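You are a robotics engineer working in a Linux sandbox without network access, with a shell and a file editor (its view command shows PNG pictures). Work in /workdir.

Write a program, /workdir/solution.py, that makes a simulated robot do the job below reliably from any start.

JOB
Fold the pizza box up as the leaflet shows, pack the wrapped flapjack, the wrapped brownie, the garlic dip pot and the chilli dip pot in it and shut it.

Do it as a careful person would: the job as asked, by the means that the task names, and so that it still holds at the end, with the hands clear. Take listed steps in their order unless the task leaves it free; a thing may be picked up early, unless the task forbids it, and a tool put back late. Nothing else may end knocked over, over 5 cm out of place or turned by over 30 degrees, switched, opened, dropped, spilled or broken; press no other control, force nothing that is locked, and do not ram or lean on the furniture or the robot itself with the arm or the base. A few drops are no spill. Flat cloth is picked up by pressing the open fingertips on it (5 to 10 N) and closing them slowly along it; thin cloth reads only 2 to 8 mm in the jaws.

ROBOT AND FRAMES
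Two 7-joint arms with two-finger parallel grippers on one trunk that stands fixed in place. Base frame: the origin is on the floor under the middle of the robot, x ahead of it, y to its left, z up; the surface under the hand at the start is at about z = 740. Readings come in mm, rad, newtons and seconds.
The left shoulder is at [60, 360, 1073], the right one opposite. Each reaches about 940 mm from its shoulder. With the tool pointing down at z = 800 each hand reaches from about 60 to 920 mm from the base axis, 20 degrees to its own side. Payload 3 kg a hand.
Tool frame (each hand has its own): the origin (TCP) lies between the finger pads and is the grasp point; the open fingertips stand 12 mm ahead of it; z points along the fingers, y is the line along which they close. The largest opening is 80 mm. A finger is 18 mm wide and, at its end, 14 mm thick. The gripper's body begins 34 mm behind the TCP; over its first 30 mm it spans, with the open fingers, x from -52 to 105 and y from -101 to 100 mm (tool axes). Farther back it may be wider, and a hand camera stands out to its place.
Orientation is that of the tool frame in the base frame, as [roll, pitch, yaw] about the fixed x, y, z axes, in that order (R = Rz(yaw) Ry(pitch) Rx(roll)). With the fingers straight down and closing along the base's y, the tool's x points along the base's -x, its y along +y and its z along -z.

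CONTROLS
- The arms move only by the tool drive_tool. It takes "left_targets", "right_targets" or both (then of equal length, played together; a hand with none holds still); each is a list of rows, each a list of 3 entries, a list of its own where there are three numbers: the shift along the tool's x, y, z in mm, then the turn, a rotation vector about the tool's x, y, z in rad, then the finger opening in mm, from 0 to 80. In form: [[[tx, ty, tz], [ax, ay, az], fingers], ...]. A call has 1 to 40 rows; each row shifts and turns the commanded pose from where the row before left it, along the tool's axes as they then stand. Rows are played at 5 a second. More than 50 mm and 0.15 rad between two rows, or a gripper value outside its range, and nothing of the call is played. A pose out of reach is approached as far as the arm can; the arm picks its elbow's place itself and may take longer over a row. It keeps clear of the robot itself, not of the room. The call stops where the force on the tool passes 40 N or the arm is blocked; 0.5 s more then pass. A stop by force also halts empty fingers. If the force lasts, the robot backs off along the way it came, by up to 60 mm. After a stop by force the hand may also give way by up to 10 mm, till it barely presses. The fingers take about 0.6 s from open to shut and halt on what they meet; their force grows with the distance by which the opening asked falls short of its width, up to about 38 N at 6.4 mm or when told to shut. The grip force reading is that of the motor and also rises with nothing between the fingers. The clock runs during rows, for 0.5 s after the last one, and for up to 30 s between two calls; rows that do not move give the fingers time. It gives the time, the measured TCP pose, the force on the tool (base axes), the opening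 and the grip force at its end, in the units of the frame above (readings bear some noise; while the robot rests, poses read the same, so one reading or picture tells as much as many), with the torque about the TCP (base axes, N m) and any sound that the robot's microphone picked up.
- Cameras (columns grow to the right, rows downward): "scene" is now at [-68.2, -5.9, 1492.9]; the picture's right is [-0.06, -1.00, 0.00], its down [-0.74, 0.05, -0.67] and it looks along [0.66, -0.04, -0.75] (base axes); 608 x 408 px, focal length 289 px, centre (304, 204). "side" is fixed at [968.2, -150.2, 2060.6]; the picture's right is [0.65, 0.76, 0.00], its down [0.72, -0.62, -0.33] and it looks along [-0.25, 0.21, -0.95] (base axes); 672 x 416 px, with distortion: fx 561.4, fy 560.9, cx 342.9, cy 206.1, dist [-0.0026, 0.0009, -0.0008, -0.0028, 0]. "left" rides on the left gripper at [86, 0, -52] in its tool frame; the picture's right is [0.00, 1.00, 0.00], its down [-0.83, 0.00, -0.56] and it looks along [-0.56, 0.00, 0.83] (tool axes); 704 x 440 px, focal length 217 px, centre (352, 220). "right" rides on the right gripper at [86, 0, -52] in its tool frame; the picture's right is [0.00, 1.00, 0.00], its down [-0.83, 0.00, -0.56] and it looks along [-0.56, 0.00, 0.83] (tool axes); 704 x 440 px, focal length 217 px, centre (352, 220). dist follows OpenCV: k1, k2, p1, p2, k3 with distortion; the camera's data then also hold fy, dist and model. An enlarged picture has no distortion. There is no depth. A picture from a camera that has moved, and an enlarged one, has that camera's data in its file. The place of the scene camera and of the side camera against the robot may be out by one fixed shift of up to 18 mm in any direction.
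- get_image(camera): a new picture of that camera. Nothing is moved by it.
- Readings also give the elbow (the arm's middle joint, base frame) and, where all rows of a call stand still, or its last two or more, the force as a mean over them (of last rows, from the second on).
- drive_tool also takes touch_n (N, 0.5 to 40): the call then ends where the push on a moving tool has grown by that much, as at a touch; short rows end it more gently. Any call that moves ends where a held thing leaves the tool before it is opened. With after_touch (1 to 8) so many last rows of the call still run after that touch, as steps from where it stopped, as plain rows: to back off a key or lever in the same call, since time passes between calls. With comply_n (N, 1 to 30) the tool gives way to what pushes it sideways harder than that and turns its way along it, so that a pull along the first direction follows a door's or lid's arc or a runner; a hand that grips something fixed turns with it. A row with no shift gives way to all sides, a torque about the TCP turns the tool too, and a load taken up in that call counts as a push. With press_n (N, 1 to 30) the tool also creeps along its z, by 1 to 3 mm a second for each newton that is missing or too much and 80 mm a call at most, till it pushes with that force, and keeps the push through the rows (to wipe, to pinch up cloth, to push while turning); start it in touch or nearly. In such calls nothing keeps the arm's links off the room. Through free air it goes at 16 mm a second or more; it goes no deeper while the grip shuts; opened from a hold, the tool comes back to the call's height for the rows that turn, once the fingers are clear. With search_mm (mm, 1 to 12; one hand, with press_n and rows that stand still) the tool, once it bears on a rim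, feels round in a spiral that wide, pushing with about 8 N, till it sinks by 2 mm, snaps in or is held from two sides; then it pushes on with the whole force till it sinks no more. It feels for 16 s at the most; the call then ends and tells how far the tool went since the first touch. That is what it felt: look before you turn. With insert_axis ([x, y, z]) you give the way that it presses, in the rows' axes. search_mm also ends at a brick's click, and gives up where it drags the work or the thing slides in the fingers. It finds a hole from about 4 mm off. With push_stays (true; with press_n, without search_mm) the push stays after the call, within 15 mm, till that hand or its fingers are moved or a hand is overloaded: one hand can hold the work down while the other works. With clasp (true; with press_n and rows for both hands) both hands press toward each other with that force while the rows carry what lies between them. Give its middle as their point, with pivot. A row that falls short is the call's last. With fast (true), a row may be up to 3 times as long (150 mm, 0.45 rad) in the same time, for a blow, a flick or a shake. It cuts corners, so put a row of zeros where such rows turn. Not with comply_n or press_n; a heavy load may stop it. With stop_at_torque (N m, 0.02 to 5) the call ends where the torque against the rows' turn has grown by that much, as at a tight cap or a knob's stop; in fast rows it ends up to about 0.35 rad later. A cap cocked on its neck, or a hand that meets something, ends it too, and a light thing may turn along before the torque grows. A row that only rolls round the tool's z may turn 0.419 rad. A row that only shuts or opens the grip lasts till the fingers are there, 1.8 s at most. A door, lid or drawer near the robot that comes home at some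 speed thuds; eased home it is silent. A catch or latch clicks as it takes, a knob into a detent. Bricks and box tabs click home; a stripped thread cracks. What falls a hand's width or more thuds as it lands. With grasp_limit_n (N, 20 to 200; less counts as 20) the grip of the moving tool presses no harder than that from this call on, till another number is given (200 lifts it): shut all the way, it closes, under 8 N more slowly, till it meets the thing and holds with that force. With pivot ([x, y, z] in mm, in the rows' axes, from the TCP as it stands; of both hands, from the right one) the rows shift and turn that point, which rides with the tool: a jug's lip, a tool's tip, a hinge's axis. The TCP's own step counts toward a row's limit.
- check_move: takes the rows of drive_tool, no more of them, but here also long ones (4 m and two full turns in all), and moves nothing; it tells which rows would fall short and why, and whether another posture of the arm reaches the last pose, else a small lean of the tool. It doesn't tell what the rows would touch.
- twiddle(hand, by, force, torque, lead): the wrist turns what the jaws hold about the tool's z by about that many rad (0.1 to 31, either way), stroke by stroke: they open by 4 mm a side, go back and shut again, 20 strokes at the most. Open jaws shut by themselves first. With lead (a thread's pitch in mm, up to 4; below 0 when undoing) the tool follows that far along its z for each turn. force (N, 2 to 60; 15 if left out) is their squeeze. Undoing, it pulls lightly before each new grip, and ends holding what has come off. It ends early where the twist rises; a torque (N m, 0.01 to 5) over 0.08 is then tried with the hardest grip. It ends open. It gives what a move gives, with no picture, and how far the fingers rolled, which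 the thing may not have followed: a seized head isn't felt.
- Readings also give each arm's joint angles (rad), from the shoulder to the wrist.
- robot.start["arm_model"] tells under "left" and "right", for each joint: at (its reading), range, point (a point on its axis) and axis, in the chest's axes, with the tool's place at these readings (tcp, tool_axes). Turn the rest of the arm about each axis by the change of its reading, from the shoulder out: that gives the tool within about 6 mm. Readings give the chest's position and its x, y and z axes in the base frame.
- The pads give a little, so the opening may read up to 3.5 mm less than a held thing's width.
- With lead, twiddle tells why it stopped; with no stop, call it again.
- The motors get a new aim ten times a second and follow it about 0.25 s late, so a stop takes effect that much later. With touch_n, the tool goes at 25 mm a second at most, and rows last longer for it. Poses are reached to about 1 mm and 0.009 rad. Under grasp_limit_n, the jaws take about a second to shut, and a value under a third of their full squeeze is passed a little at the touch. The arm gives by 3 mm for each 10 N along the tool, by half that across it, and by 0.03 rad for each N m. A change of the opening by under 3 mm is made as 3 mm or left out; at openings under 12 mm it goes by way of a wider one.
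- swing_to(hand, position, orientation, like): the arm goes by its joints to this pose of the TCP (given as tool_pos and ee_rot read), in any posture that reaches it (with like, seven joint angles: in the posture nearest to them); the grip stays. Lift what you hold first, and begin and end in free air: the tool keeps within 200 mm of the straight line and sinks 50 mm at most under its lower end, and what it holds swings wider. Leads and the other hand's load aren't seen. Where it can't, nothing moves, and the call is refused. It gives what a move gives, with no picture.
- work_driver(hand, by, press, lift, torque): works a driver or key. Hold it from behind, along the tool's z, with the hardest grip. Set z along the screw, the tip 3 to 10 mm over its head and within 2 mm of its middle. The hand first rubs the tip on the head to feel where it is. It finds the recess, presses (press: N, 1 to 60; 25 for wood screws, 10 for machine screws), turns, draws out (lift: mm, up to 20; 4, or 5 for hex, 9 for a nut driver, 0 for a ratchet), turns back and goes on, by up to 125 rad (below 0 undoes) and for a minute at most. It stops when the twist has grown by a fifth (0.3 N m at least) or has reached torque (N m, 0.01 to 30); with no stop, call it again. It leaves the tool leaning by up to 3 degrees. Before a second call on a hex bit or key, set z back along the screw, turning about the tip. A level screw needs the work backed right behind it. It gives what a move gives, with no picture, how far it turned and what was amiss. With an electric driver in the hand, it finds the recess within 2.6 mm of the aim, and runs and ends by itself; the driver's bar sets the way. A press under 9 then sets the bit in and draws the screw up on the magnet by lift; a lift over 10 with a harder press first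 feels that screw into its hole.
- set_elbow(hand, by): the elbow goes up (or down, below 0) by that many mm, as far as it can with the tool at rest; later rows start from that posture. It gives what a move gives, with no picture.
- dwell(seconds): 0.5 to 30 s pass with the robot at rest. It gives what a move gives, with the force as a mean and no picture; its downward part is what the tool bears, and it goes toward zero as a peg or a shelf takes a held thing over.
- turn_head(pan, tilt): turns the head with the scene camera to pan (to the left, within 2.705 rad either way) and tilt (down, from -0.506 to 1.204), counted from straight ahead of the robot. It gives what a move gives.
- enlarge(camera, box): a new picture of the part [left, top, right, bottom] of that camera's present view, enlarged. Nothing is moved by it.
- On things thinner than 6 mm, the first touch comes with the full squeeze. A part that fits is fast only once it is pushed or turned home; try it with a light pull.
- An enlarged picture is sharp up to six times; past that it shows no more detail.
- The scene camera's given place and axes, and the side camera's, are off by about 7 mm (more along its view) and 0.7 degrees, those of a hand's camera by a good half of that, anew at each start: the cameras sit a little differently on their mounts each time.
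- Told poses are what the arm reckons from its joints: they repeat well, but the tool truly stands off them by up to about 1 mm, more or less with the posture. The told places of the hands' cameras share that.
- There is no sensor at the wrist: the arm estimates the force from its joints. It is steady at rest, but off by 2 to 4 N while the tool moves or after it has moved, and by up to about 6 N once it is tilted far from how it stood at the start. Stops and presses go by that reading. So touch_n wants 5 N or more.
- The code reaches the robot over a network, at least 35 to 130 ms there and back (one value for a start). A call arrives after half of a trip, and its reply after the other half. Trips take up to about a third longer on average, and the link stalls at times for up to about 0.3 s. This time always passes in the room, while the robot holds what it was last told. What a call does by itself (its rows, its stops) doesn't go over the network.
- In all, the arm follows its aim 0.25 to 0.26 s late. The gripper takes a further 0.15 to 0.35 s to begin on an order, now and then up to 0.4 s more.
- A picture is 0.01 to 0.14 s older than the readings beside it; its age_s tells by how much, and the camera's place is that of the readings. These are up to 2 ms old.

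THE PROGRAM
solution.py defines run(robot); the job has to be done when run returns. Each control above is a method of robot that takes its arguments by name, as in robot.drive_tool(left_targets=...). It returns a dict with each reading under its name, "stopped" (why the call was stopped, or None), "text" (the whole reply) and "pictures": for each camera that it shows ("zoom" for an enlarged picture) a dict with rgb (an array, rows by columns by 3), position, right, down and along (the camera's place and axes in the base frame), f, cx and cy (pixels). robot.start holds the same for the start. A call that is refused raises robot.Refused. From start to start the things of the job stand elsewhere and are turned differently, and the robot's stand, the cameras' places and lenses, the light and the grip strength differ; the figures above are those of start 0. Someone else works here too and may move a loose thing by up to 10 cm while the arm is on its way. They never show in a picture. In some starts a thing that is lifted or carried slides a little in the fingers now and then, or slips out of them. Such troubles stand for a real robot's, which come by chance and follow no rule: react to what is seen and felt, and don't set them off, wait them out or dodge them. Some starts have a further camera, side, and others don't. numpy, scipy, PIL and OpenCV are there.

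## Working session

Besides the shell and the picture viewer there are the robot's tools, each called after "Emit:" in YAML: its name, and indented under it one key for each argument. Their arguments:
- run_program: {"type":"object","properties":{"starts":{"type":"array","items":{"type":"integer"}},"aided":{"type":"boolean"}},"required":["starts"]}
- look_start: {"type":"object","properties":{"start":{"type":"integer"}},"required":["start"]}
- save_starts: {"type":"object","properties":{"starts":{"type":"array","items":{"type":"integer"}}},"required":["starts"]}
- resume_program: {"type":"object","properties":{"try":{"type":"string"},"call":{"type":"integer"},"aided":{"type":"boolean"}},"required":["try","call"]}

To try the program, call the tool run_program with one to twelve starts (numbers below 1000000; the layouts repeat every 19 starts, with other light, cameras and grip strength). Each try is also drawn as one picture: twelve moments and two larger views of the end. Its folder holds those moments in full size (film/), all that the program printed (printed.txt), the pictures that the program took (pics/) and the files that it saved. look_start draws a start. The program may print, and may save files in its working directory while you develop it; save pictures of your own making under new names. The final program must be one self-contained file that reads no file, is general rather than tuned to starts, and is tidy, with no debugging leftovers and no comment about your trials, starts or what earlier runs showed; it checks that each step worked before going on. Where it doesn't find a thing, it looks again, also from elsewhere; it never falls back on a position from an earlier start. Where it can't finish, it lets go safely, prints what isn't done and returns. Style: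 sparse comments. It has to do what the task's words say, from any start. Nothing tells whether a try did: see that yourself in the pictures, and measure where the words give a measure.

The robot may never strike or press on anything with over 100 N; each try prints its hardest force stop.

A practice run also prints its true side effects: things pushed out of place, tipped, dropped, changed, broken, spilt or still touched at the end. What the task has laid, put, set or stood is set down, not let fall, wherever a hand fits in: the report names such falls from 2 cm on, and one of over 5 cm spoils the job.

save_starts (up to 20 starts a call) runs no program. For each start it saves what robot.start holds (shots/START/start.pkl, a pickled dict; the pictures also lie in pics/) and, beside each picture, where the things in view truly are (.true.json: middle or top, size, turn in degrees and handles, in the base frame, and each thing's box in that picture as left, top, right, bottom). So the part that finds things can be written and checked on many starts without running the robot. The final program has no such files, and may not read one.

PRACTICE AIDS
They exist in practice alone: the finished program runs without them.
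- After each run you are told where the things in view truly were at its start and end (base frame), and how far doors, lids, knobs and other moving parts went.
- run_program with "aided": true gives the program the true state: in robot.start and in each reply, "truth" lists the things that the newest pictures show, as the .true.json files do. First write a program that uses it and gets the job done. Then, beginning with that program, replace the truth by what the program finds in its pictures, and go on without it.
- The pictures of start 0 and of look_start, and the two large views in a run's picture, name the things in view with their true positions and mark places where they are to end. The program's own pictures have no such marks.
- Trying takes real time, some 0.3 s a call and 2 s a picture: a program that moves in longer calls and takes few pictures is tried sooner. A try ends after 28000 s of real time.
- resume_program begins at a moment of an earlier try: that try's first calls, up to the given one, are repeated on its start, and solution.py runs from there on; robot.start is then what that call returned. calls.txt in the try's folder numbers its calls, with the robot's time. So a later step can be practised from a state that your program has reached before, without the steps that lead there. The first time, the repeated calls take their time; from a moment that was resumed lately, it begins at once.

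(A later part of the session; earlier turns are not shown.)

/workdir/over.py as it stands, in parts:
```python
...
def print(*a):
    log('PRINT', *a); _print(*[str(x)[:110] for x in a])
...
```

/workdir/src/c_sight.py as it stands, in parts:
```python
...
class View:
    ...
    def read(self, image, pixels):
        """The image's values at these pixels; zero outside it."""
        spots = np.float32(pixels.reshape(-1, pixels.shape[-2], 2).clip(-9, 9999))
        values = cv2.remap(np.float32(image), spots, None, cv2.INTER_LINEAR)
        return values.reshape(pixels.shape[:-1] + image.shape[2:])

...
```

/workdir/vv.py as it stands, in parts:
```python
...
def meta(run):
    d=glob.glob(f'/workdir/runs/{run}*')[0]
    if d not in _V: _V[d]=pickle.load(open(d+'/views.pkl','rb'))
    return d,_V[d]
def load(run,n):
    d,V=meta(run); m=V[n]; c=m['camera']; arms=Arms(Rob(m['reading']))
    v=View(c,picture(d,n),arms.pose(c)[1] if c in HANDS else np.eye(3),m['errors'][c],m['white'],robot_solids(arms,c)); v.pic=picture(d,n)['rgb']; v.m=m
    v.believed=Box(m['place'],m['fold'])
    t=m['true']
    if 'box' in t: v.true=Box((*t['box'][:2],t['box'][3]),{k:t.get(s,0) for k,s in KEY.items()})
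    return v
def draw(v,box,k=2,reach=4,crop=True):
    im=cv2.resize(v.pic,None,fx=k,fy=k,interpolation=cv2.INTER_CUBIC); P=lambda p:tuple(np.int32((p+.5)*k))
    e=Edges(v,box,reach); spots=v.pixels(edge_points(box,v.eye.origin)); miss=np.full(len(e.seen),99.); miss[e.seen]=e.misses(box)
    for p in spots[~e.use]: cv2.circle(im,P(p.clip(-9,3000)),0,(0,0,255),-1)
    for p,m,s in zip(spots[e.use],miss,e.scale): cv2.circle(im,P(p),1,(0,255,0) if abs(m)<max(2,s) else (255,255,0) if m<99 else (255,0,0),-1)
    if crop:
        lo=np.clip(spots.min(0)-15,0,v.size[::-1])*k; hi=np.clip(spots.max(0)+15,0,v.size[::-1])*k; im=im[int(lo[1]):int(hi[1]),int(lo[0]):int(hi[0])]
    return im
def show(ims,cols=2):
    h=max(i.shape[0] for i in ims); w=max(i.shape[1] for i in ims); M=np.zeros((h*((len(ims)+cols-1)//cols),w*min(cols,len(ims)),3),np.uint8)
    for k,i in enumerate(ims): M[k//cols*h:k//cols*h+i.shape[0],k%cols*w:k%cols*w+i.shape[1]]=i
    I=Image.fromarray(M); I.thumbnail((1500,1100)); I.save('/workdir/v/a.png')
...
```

```bash
cd /workdir; ./R 053_start14 "#### second" "PRINT Not" | grep -v -E "travel|wait" | head -48
```

```text
#### second side up @53 t=73.0
 == glance @56 [586.8 198.6 92.2] err [-0.2 -0.4 0.2] [0.99] 
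[58 82] press:206<raise_side:843 l[25 -73 6]F[-2 3 18]o0 
[59 84] raise_side:846 (lF[1 1 18]) r[-129 -114 0]F[-12 0 4]o80 box=[589 200 741 93 0]
[60 85] raise_side:853 (lF[3 1 18]) r[-127 -114 1]F[-16 0 6]o80 box=[589 202 741 93 0]
[61 86] raise_side:853 (lF[5 0 18]) r[-126 -115 0]F[-16 0 6]o80 
[62 87] raise_side:853 (lF[7 1 18]) r[-124 -115 0]F[-18 0 5]o80 box=[589 205 741 93 0]
[63 90] raise_side:854 r[-120 -113 9]F[0 0 0]o80 STOP stopped in row 9 (left hand): the force on the tool passed its limit at 40 N (the readings are from ['stopped in row 9 (left hand): the force on t
PRINT second side up: stopped in row 9 (left hand): the force on the tool passed its limit at 40 N (the readings are from after the stop); the commanded pose is now the measured one
[64 91] let_go:1166 l[31 -75 6]F[-1 -2 2]o24 r[-121 -114 8]F[1 0 -1]o80 box=[590 209 741 93 0]
[65 93] let_go:1170 l[46 -74 54]F[-1 -2 0]o24 
[66 94] let_go:1170 r[-121 -114 58]F[0 -1 -1]o80 
 == survey @70 [589.7 208.7 92.6] err [-0.3 -0.3 -0.4] [0.95] Ls -0/0.2 
 == move to [580 200 85] margin [4.8] -> [39.4] edge 296.0
 == glance @72 [591.2 208.5 92.2] err [1.2 -0.5 -0.8] [1.0] 
[74 104] pinch:752<carry:784 l[99 -2 24]F[0 -1 0]o2 box=[589 216 742 92 0]
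[75 107] carry:786<settle:763 l[90 -3 24]F[1 -1 0]o2 box=[578 208 742 85 0]
[76 108] carry:788<settle:763 l[99 -2 24]F[1 -1 0]o36 
 == survey @80 [578.6 207.7 85.3] err [0.6 -0.3 0.3] [0.96] 
 == glance @83 [578.3 208. 85.3] err [0.3 -0. 0.3] [0.99] 
[85 119] press:206<raise_side:843 l[31 -75 6]F[-1 -1 3]o0 
[86 120] press:212<raise_side:843 l[31 -75 6]F[-1 2 10]o0 
[87 121] press:212<raise_side:843 l[31 -75 6]F[-1 6 19]o0 
[88 124] raise_side:846 (lF[1 3 18]) r[-130 -116 0]F[-9 -2 4]o79 box=[580 209 741 85 0]
[89 125] raise_side:853 (lF[4 2 17]) r[-128 -117 0]F[-15 0 7]o80 box=[581 211 741 85 0]
[90 126] raise_side:853 (lF[6 1 17]) r[-126 -118 0]F[-17 0 9]o80 box=[581 213 741 86 0]
[91 127] raise_side:853 (lF[7 1 17]) r[-125 -117 0]F[-18 -1 9]o80 
[92 130] raise_side:854 (lF[4 -2 17]) r[-112 -112 17]F[1 1 1]o80 box=[581 215 741 85 0]
[93 131] raise_side:855 (lF[5 0 17]) r[-139 -113 3]F[1 0 0]o80 
[94 135] raise_side:860 (lF[5 -1 16]) r[-66 -113 16]F[0 -1 -1]o80 
[95 136] raise_side:862 (lF[5 -1 17]) r[-65 -114 14]F[0 0 0]o80 
[96 138] raise_side:862 (lF[5 -1 17]) r[-64 -114 11]F[0 -1 0]o80 
[97 139] raise_side:862 (lF[5 -1 17]) r[-64 -114 10]F[0 -1 0]o80 
[98 140] raise_side:862 (lF[5 -1 16]) r[-63 -114 9]F[0 -1 3]o79 
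[99 141] raise_side:862 (lF[5 -1 16]) r[-63 -114 8]F[0 -1 5]o79 
[100 142] raise_side:862 (lF[5 -1 16]) r[-63 -114 8]F[-3 0 8]o80 
[102 148] raise_side:866 (lF[5 0 17]) r[-132 -114 37]F[1 -1 0]o80 
 == survey @106 [580.4 214.2 84.4] err [-0.6 0.2 0.4] [0.97] Ls 2/0.0 
 == glance @109 [581.2 212.6 84.4] err [0.2 -1.4 0.4] [0.94] 
[111 158] press:206<raise_side:843 l[31 -75 6]F[-2 -2 5]o0 
[112 159] press:212<raise_side:843 l[31 -75 6]F[-2 1 12]o0 
[113 161] press:212<raise_side:843 l[31 -75 6]F[-2 5 21]o0 
[114 163] raise_side:846 (lF[-1 2 19]) r[-129 -116 0]F[-9 0 5]o79 
[115 164] raise_side:853 (lF[2 1 19]) r[-127 -117 0]F[-14 0 7]o79 
[116 165] raise_side:853 (lF[4 0 18]) r[-125 -118 0]F[-16 1 8]o80 box=[583 218 741 85 0]
[117 166] raise_side:853 (lF[6 0 18]) r[-124 -118 1]F[-18 -1 8]o80 
[118 169] raise_side:854 (lF[9 0 18]) r[-120 -116 10]F[-14 0 -5]o80 box=[583 223 742 84 0] Ls=14.3
[119 170] raise_side:855 (lF[5 0 19]) r[-140 -114 3]F[0 1 0]o80 box=[583 220 741 84 0] Ls=0.1
```

```bash
cd /workdir && W=130 ./S 053_start9 "####|survey @|STOP|raised" | head -50;  W=130 ./S 053_start1/ "####|survey @|STOP|raised" | head -30
```

```text
--- runs/053_start9
 == survey @19 [657. 278.5 0.9] err [-1. -0.5 -0.1] [1.0] 
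#### first side up @19 t=19.0
 == survey @31 [563.6 279.9 73.9] err [-1.4 -0.1 -0.1] [0.96] 
 == survey @42 [550.2 280.1 83.9] err [-1.8 0.1 -0.1] [0.97] 
 == survey @67 [551.9 276.5 85.1] err [-2.1 -0.5 0.1] [0.97] Rs 94/93.7 
#### second side up @67 t=101.1
[77 117] raise_side:854 r[-120 -116 6]F[0 0 0]o80 STOP stopped in row 8 (left hand): the force on the tool passed its limit at 40 
 == survey @84 [555.3 287.6 85.3] err [-1.7 -0.4 0.3] [0.98] Ls 1/0.0 
 == survey @94 [548.2 287.3 85.5] err [-1.8 -0.7 0.5] [0.97] 
 == survey @119 [550. 294.2 85.3] err [-2. -0.8 0.3] [0.97] Ls 3/1.3 
 == survey @129 [548.8 287. 85.5] err [-2.2 -1. 0.5] [0.97] 
 == survey @155 [550.3 294.8 84.8] err [-2.7 -0.2 -0.2] [0.97] Ls 89/90.8 
#### back ears in @155 t=239.3
 == survey @165 [524.1 327.9 -9.2] err [-0.9 -1.1 -0.2] [0.93] 
 == survey @182 [524.9 328.5 -9.3] err [-1.1 -0.5 -0.3] [0.97] Rbe 88/88.1 Lbe 88/85.2 
#### front ears in @182 t=285.5
 == survey @200 [525.1 329. -9.3] err [-0.9 -0. -0.3] [1.0] Rfe 87/88.0 Lfe 92/90.1 
#### front wall eased @200 t=317.7
 == survey @211 [527.8 326.8 -8.7] err [-1.2 -0.2 0.3] [1.0] Fw 12/12.0 
#### front wall up @211 t=334.7
 == survey @221 [533.8 299.9 -4.4] err [-1.2 -1.1 0.6] [1.0] 
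 == survey @231 [534.2 301.1 -4.7] err [-0.8 -0.9 0.3] [1.0] 
 == survey @241 [533.8 300.4 -4.5] err [-1.2 -0.6 0.5] [0.99] 
[245 388] travel:189<approach:749 l[32 68 16]F[-1 -2 -1]o0 r[-20 -199 2]F[0 -1 -1]o10 STOP stopped in row 6 (right hand): the forc
 == survey @253 [534. 300.9 -4.5] err [-1. -0.1 0.5] [0.99] Fw 12/11.6 
 == survey @263 [531.1 301.8 -4.7] err [-0.9 -1.2 0.3] [1.0] 
 == survey @273 [531. 302. -5.] err [-1. -1. -0.] [1.0] 
 == survey @283 [530.8 301.7 -4.9] err [-1.2 -1.3 0.1] [0.99] 
 == survey @293 [531.1 301.9 -5.1] err [-0.9 -1.1 -0.1] [1.0] 
 == survey @306 [532.3 304.2 -5.4] err [-0.7 -0.8 0.6] [0.99] Fw 45/44.5 
#### front wall rolled over @306 t=476.4
 ## glance raised Trouble the box is not where it was
 == survey @319 [532.6 304.3 -5.3] err [-1.4 -0.7 0.7] [0.53, 1.0] Fw 45/44.5 
 ## glance raised Trouble the box is not where it was
 == survey @333 [533. 304.5 -5.3] err [-1. -0.5 0.7] [0.5, 1.0] Fw 45/44.4 
 ## glance raised Trouble the box is not where it was
 == survey @347 [533. 304.7 -5.3] err [-1. -0.3 0.7] [0.5, 1.0] Fw 44/44.4 
 ## glance raised Trouble the box is not where it was
 == survey @361 [533.5 305.1 -5.3] err [-0.5 0.1 0.7] [0.5, 0.99] Fw 45/44.3 
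--- runs/053_start1/calls.txt
--- runs/053_start1/film
--- runs/053_start1/film.png
--- runs/053_start1/log.txt
--- runs/053_start1/pics
--- runs/053_start1/printed.txt
--- runs/053_start1/solution.py
--- runs/053_start1/states.pkl
--- runs/053_start1/views.pklgrep: runs/053_start1/calls.txt/log.txt: Not a directory
grep: runs/053_start1/film/log.txt: No such file or directory
grep: runs/053_start1/film.png/log.txt: Not a directory
grep: runs/053_start1/log.txt/log.txt: Not a directory
grep: runs/053_start1/pics/log.txt: No such file or directory
grep: runs/053_start1/printed.txt/log.txt: Not a directory
grep: runs/053_start1/solution.py/log.txt: Not a directory
grep: runs/053_start1/states.pkl/log.txt: Not a directory
grep: runs/053_start1/views.pkl/log.txt: Not a directory
```

```bash
cd /workdir && sed -i 's#for d in runs/$1\*;#for d in $(ls -d runs/$1 2>/dev/null || ls -d runs/$1*);#' S && sed -i 's#runs/$1\*/log.txt#$(ls -d runs/$1 2>/dev/null || ls -d runs/$1*)/log.txt#' R && sed -i "s#d=glob.glob(f'/workdir/runs/{run}\*')\[0\]#d=sorted(glob.glob(f'/workdir/runs/{run}*'))[0]#" vv.py build && ./S 053_start9 "move to" ; ./R 053_start9 "^\[242" "^\[247" ; ./R 053_start9 "^.307" "^.314"; python3 - <<'E'
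__name__='x'
exec(open('/workdir/vv.py').read())
d,V=meta('053_start9'); print([n for n in V if 305<n<316])
ns=[n for n in V if 306<n<316][:3]
vs=[load('053_start9',n) for n in ns]
show([draw(v,v.believed,1,crop=False) for v in vs])
E
```

```text
--- runs/053_start9
 == move to [550 280 85] margin [-216.3] -> [8.8] edge 244.0
 == move to [550 280 85] margin [-8.] -> [8.8] edge 244.0
 == move to [550 280 85] margin [-0.7] -> [8.8] edge 244.0
 == move to [550 280 85] margin [-1.7] -> [8.8] edge 244.0
 == move to [520 320 -10] margin [-224.6] -> [31.5] edge 244.0
 == move to [530 300 -5] margin [-4.] -> [4.] edge 244.0
 == move to [530 300 -5] margin [-4.] -> [4.] edge 244.0
 == move to [530 300 -5] margin [-4.] -> [4.] edge 244.0
 == move to [530 300 -5] margin [-4.] -> [4.] edge 244.0
 == move to [530 300 -5] margin [-4.] -> [4.] edge 244.0
 == move to [530 300 -5] margin [-4.] -> [4.] edge 244.0
 == move to [530 300 -5] margin [-4.] -> [4.] edge 244.0
[242 385] travel:189<approach:747 l[33 67 86]F[-2 1 -1]o0 r[-19 -199 78]F[0 -1 0]o0 
 == glance @244 [533.8 300.7 -4.4] err [-1.2 -0.3 0.6] [0.99] 
[245 388] travel:189<approach:749 l[32 68 16]F[-1 -2 -1]o0 r[-20 -199 2]F[0 -1 -1]o10 STOP stopped in row 6 (right hand): the force on the tool passed its limit at 42 N (the readings are from ['stoppe
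PRINT front wall up: stopped in row 6 (right hand): the force on the tool passed its limit at 42 N (the readings are from after the stop); the commanded pose is now the measured one
[246 389] let_go:1166 l[32 68 16]F[-1 -1 -1]o14 r[-20 -199 2]F[1 -1 0]o24 
[247 390] let_go:1170 l[31 83 64]F[1 0 -2]o14 
[307 481] travel:189<approach:747 l[31 62 98]F[-2 1 0]o0 r[-49 -206 96]F[1 0 0]o50 
 == glance @309 [531.7 303.6 -5.4] err [-1.3 -1.4 0.6] [0.98] 
[310 483] travel:189<approach:749 l[30 61 9]F[-1 -2 -1]o0 r[-49 -206 48]F[1 0 0]o50 
[311 485] press:206<hold_base:911 l[31 62 6]F[-6 -1 16]o0 
 ## glance raised Trouble the box is not where it was
PRINT front wall rolled over: the box is not where it was
[313 488] let_go:1166 l[31 62 6]F[-1 0 0]o14 r[-49 -206 48]F[1 0 0]o63 
[314 489] let_go:1170 l[31 77 47]F[-1 -1 -1]o14 
[306, 308, 309, 312]
```

View /workdir/v/a.png

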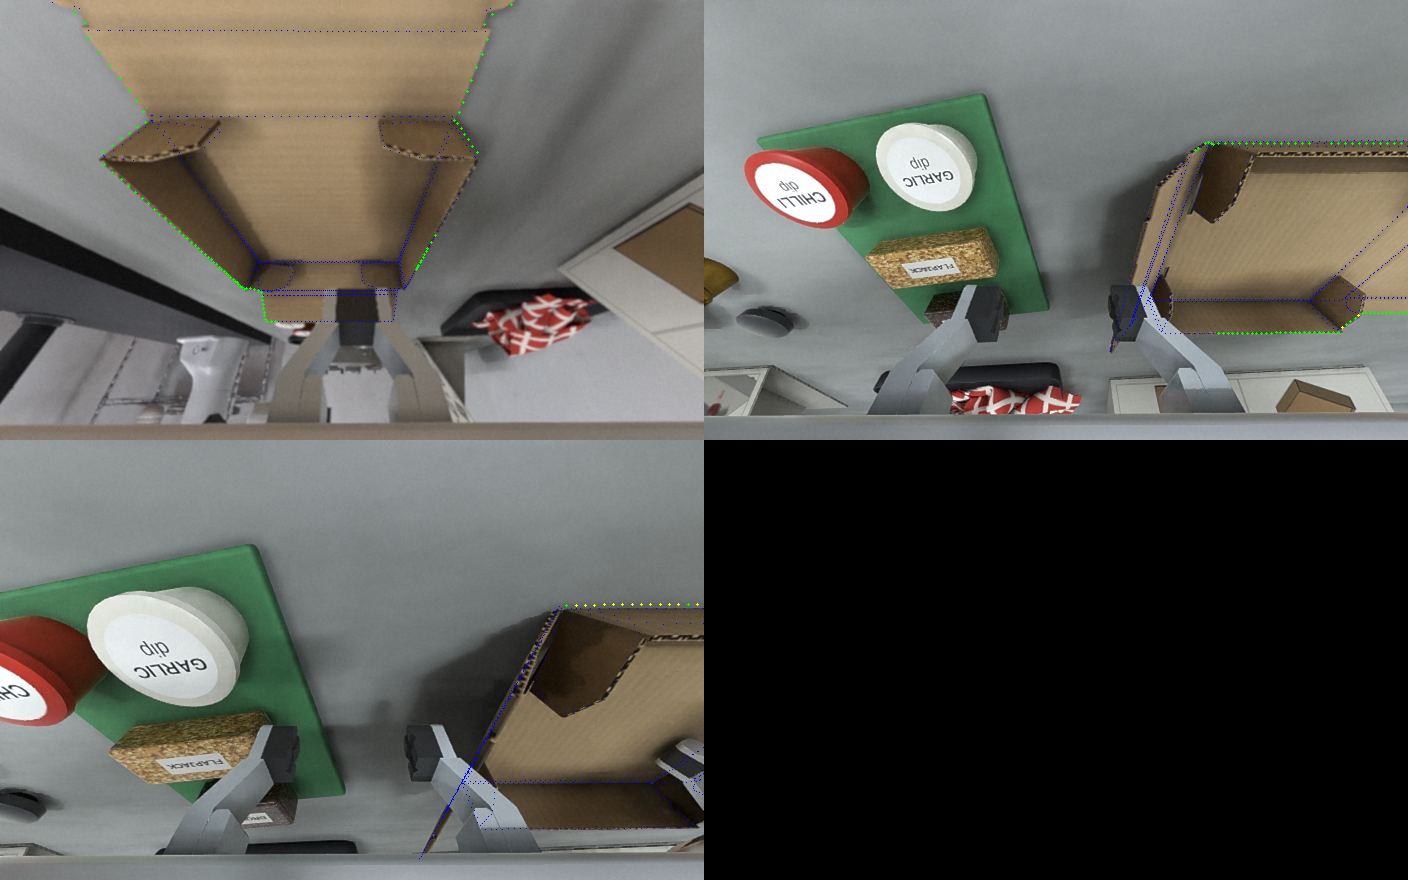

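```bash
cd /workdir && ls && wc -l src/*
```

```text
F2
L
L2
R
S
build
dev.py
e1.py
e10.py
e11.py
e12.py
e13.py
e2.py
e3.py
e4.py
e5.py
e6.py
e7.py
e8.py
e9.py
ed.py
fake.py
fake2.py
feas.py
geom.py
head.py
jc.py
keep_051.py
kin.py
lay.py
lay2.py
lib0.py
lib1.py
mk.sh
mont.py
ops1.py
ops2.py
ops3.py
ops4.py
ops5.py
ov.py
over.py
pics
rect.py
rectify.py
runs
shots
solution.py
src
start0
stat.py
summ.py
t1.py
t2.py
t3.py
t4.py
t5.py
thumb.py
topmap.py
v
vv.py
  213 src/a_base.py
   71 src/b_model.py
  248 src/c_sight.py
  132 src/d_plan.py
  153 src/e_bench.py
  412 src/f_job.py
 1229 total
```

```bash
cd /workdir && cat src/a_base.py src/b_model.py
```

```text
"""Folds the pizza box as the leaflet shows, packs the four sides and shuts it.

Lengths are in mm, angles in degrees. The box frame has its origin under the middle of the
base, x across the box, y toward the lid and z up.
"""
import re
from contextlib import suppress
from functools import partial
from itertools import zip_longest
from typing import NamedTuple

import cv2
import numpy as np
from numpy.linalg import norm
from scipy.spatial.transform import Rotation

TABLE = 740.0
HANDS = ('left', 'right')
OTHER = {'left': 'right', 'right': 'left'}
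HEADING = {'left': 115, 'right': 245}  # where the hand camera stands with the wrist mid-range
TIP = (0, 0, 12)
STILL = [(None, None, None)]


class Trouble(Exception):
    """A step did not go as planned."""


class Lost(Exception):
    """A thing cannot be found."""


def vec(*values):
    return np.array(values, float)


def sin(a):
    return np.sin(np.radians(a))


def cos(a):
    return np.cos(np.radians(a))


def wrap(a, span=360):
    return (a + span / 2) % span - span / 2


def rot_x(a):
    return np.array([[1, 0, 0], [0, cos(a), -sin(a)], [0, sin(a), cos(a)]])


def rot_y(a):
    return np.array([[cos(a), 0, sin(a)], [0, 1, 0], [-sin(a), 0, cos(a)]])


def rot_z(a):
    return np.array([[cos(a), -sin(a), 0], [sin(a), cos(a), 0], [0, 0, 1]])


def turned(rotvec):
    return Rotation.from_rotvec(rotvec).as_matrix()


def turn_between(start, end):
    return Rotation.from_matrix(start.T @ end).as_rotvec()


def down(head, lean=0, toward=None):
    """Fingers down, camera on the side `head`, wrist leaning to the side `toward`."""
    toward = head if toward is None else toward
    return rot_z(toward) @ rot_y(lean) @ rot_z(head - toward) @ np.diag([1., -1, -1])


class Frame:
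    def __init__(self, origin, axes):
        self.origin, self.axes = np.asarray(origin, float), axes
        self.yaw = np.degrees(np.arctan2(axes[1, 0], axes[0, 0]))

    @staticmethod
    def flat(x, y, yaw, z=TABLE):
        return Frame((x, y, z), rot_z(yaw))

    @property
    def place(self):
        return vec(*self.origin[:2], self.yaw)

    def point(self, p):
        return self.origin + np.asarray(p, float) @ self.axes.T

    def local(self, p):
        return (np.asarray(p, float) - self.origin) @ self.axes

    def sub(self, x, y, yaw=0):
        return Frame(self.point((x, y, 0)), self.axes @ rot_z(yaw))

    def hinged(self, pivot, rotation):
        """This frame after a turn about one of its points."""
        return Frame(self.point(pivot - rotation @ pivot), self.axes @ rotation)

    def __call__(self, p, rotation, opening=None, at=TIP):
        """The waypoint that puts the tool's point `at` on the point p of this frame."""
        rotation = self.axes @ rotation
        return self.point(p) - rotation @ np.asarray(at, float), rotation, opening


ROOM = Frame.flat(0, 0, 0)


class Arms:
    """Drives the hands through waypoints (position, rotation, opening); None keeps a value."""

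    def __init__(self, robot):
        self.robot, self.reading, self.clicks = robot, robot.start, 0
        self.aim = {h: self.pose(h) for h in HANDS}
        self.grip = {h: float(np.clip(self.opening(h), 0, 80)) for h in HANDS}

    def pose(self, hand):
        rotation = Rotation.from_euler('xyz', self.reading[hand + '_ee_rot']).as_matrix()
        return vec(*self.reading[hand + '_tool_pos']), rotation

    def tip(self, hand):
        position, rotation = self.pose(hand)
        return position + rotation @ TIP

    def force(self, hand):
        return vec(*self.reading.get(hand + '_mean force', self.reading[hand + '_ft_force']))

    def load(self, hand):
        return norm(self.force(hand))

    def opening(self, hand):
        return self.reading[hand + '_opening']

    def wait(self, seconds):
        self.reading = self.robot.dwell(seconds=seconds)

    def spread(self, ways, step):
        """One waypoint for each row; the hands reach their n-th waypoints together."""
        rows = {hand: [(*self.aim[hand], self.grip[hand])] for hand in ways}
        for stage in zip_longest(*ways.values(), fillvalue=STILL[0]):
            legs = {}
            for hand, goal in zip(ways, stage):
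                p, rotation, _ = last = rows[hand][-1]
                q, end, grip = [old if new is None else new for old, new in zip(last, goal)]
                legs[hand] = p, rotation, q - p, turn_between(rotation, end), float(np.clip(grip, 0, 80))
            n = 1 + int(max(max(norm(leg[2]) / step, norm(leg[3]) / .145) for leg in legs.values()) - 1e-6)
            for hand, (p, rotation, shift, turn, grip) in legs.items():
                rows[hand] += [(p + shift * k, rotation @ turned(turn * k), grip) for k in np.arange(1, n + 1) / n]
        return {hand: way[1:] for hand, way in rows.items()}

    def go(self, ways, step=45, **options):
        """Plays the ways together. Raises Trouble where a hand is stopped or falls short."""
        rows, targets = self.spread(ways, step), {}
        for hand, way in rows.items():
            targets[hand + '_targets'] = [
                [((q - p) @ rotation).tolist(), turn_between(rotation, end).tolist(), grip]
                for (p, rotation, *_), (q, end, grip) in zip([self.aim[hand], *way], way[:40])]
        self.reading = self.robot.drive_tool(**targets, **options)
        text, stopped = self.reading['text'], self.reading['stopped'] or ''
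        self.clicks += sum(line.count('click') for line in text.split('\n') if line.startswith('heard'))
        played = min(40, len(way))
        for hand, way in rows.items():
            *self.aim[hand], self.grip[hand] = way[played - 1]
        if stopped or 'out of reach' in text:
            self.aim.update({hand: self.pose(hand) for hand in ways})
            if 'left the tool' not in stopped or not all(self.grip[hand] for hand in ways):
                raise Trouble(stopped or 'a pose is out of reach')
            played = min(played, int(re.search(r'row (\d+)', stopped)[1])) - 1
        if played < len(way):
            self.go({hand: way[played:] for hand, way in rows.items()}, step, **options)

    def up(self, hand, height):
        p, rotation = self.aim[hand]
        rise = max(0, TABLE + height - (p + rotation @ TIP)[2])
        return [(p + (0, 0, rise * k), rotation, None) for k in (.4, 1)]

    def travel(self, goals, height, land=True):
        """Lifts the hands, takes them across, turning each wrist the way it can go, and lowers them."""
        ways = {}
        for hand, (goal, end, opening) in goals.items():
            way = self.up(hand, height)
            p, rotation, _ = way[-1]
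            over = goal + (0, 0, max(0, TABLE + height - (goal + end @ TIP)[2]))
            a, b = [HEADING[hand] + wrap(np.degrees(np.arctan2(r[0, 1], -r[1, 1])) - HEADING[hand])
                    for r in (rotation, end)]
            half = rotation @ turned(turn_between(rotation, end) / 2) if abs(a - b) < 120 else down((a + b) / 2)
            ways[hand] = way + [((p + over) / 2, half, opening), (over, end, opening)] + [goals[hand]] * land
        self.go(ways)

    def untwist(self, hand):
        """Brings the elbow back on top if the arm has wound itself up."""
        joints, (p, rotation) = self.reading[hand + '_joint angles'], self.aim[hand]
        if max(abs(joints[0] - joints[2]) / 2, abs(joints[4])) > .8 or abs(joints[1] * joints[2]) > .25 or joints[5] < 0:
            with suppress(self.robot.Refused):
                self.reading = self.robot.swing_to(
                    hand=hand, position=p.tolist(), orientation=Rotation.from_matrix(rotation).as_euler('xyz').tolist(),
                    like=[0, 0, 0, 2.2, 0, .9, joints[6]])
                self.aim[hand] = self.pose(hand)

    def press(self, hands, newtons):
        """Lowers hands that hover just over the card until each pushes with that force."""
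        def lowered(hand, by):
            return self.aim[hand][0] - (0, 0, by), self.aim[hand][1], None
        free = {h: self.force(h)[2] for h in hands}
        self.go({h: [lowered(h, by) for by in np.linspace(3, 3 + newtons / 3, 3 + int(newtons / 5))] + STILL * 2
                 for h in hands}, step=5)
        for _ in range(6):
            lack = {h: newtons + free[h] - self.force(h)[2] for h in hands}
            if max(map(abs, lack.values())) < 3.5:
                return
            self.go({h: [lowered(h, np.clip(lack[h] / 2.6, -4, 4))] + STILL * 2 for h in hands})
        raise Trouble('no firm touch')


def mirrored(x, y):
    """A symmetrical outline from its right half."""
    return list(zip(x, y)) + [(-a, b) for a, b in zip(x, y)][::-1]


def prism(outline, low, high):
    return np.array([(x, y, z) for z in (low, high) for x, y in outline], float)


def block(xs, ys, zs):
    return prism([(x, y) for x in xs for y in ys], *zs)


def border(outline, gap):
    """Points along a convex outline, each with the direction that leads out of it."""
    corners, found = vec(*outline), []
    for a, b in zip(corners, np.roll(corners, -1, 0)):
        length = norm(b - a)
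        out = vec(b[1] - a[1], a[0] - b[0]) / length
        out *= np.sign(out @ (a - corners.mean(0)))
        count = int(length / gap)
        found += [(*(a + (b - a) * (i + .5) / count), *out) for i in range(count)]
    return np.array(found)


# name: parent, a point of the crease, the heading from the crease onto the panel, the flat outline
PANELS = {
    'base': (None, None, None, mirrored((91.5, 91.5), (-96.5, 96.5))),
    'front': ('base', (0, -96.5), -90, mirrored((93, 93), (-135.6, -96.5))),
    'top': ('front', (0, -135.6), -90, mirrored((90, 90), (-142.4, -135.6))),
    'inner': ('top', (0, -142.4), -90, mirrored((86.5, 89.5), (-180, -142.4))),
    'back': ('base', (0, 96.5), 90, mirrored((92, 92), (96.5, 135.6))),
    'lid': ('back', (0, 135.6), 90, mirrored((88, 88), (135.6, 318.3))),
    'flap': ('lid', (0, 318.3), 90, mirrored((82.7, 71.3), (318.3, 349))),
}
for _side, _heading in ((1, 0), (-1, 180)):
    for _name, _parent, _crease, _toward, _outline in (
            ('side', 'base', (91.5, 0), _heading, ((91.5, -93.3), (130.8, -93.3), (130.8, 93.3), (91.5, 93.3))),
            ('front ear', ('side', _side), (0, -93.3), -90,
             ((94, -93.3), (128.7, -93.3), (128.7, -125), (119, -143.5), (94, -143.5))),
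            ('back ear', ('side', _side), (0, 93.3), 90,
             ((94, 93.3), (128.7, 93.3), (128.7, 121), (119, 139.5), (94, 139.5))),
            ('wing', 'lid', (86.5, 0), _heading,
             ((86.5, 140), (99, 146), (110, 158), (118.5, 175), (118.5, 300), (86.5, 312)))):
        PANELS[_name, _side] = (_parent, (_side * _crease[0], _crease[1]), _toward,
                                [(_side * x, y) for x, y in _outline])
CARD = 2.8
SLABS = {name: prism(panel[3], 0, CARD) for name, panel in PANELS.items()}
BORDERS = {name: border(panel[3], 5) for name, panel in PANELS.items()}


class Box(Frame):
    """The place of the box and the angle of each of its creases."""

    def __init__(self, place, fold):
        super().__init__((*place[:2], TABLE), rot_z(place[2]))
        self.fold, self.panels = fold, {}
        for name, (parent, crease, heading, _) in PANELS.items():
            self.panels[name] = self if parent is None else self.panels[parent].hinged(
                vec(*crease, CARD / 2), rot_z(heading) @ rot_y(-fold.get(name, 0)) @ rot_z(-heading))

    def at(self, place):
        return Box(place, self.fold)

    def bent(self, angles):
        return Box(self.place, {**self.fold, **angles})

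    def solids(self):
        return [frame.point(SLABS[name]) for name, frame in self.panels.items()]
```

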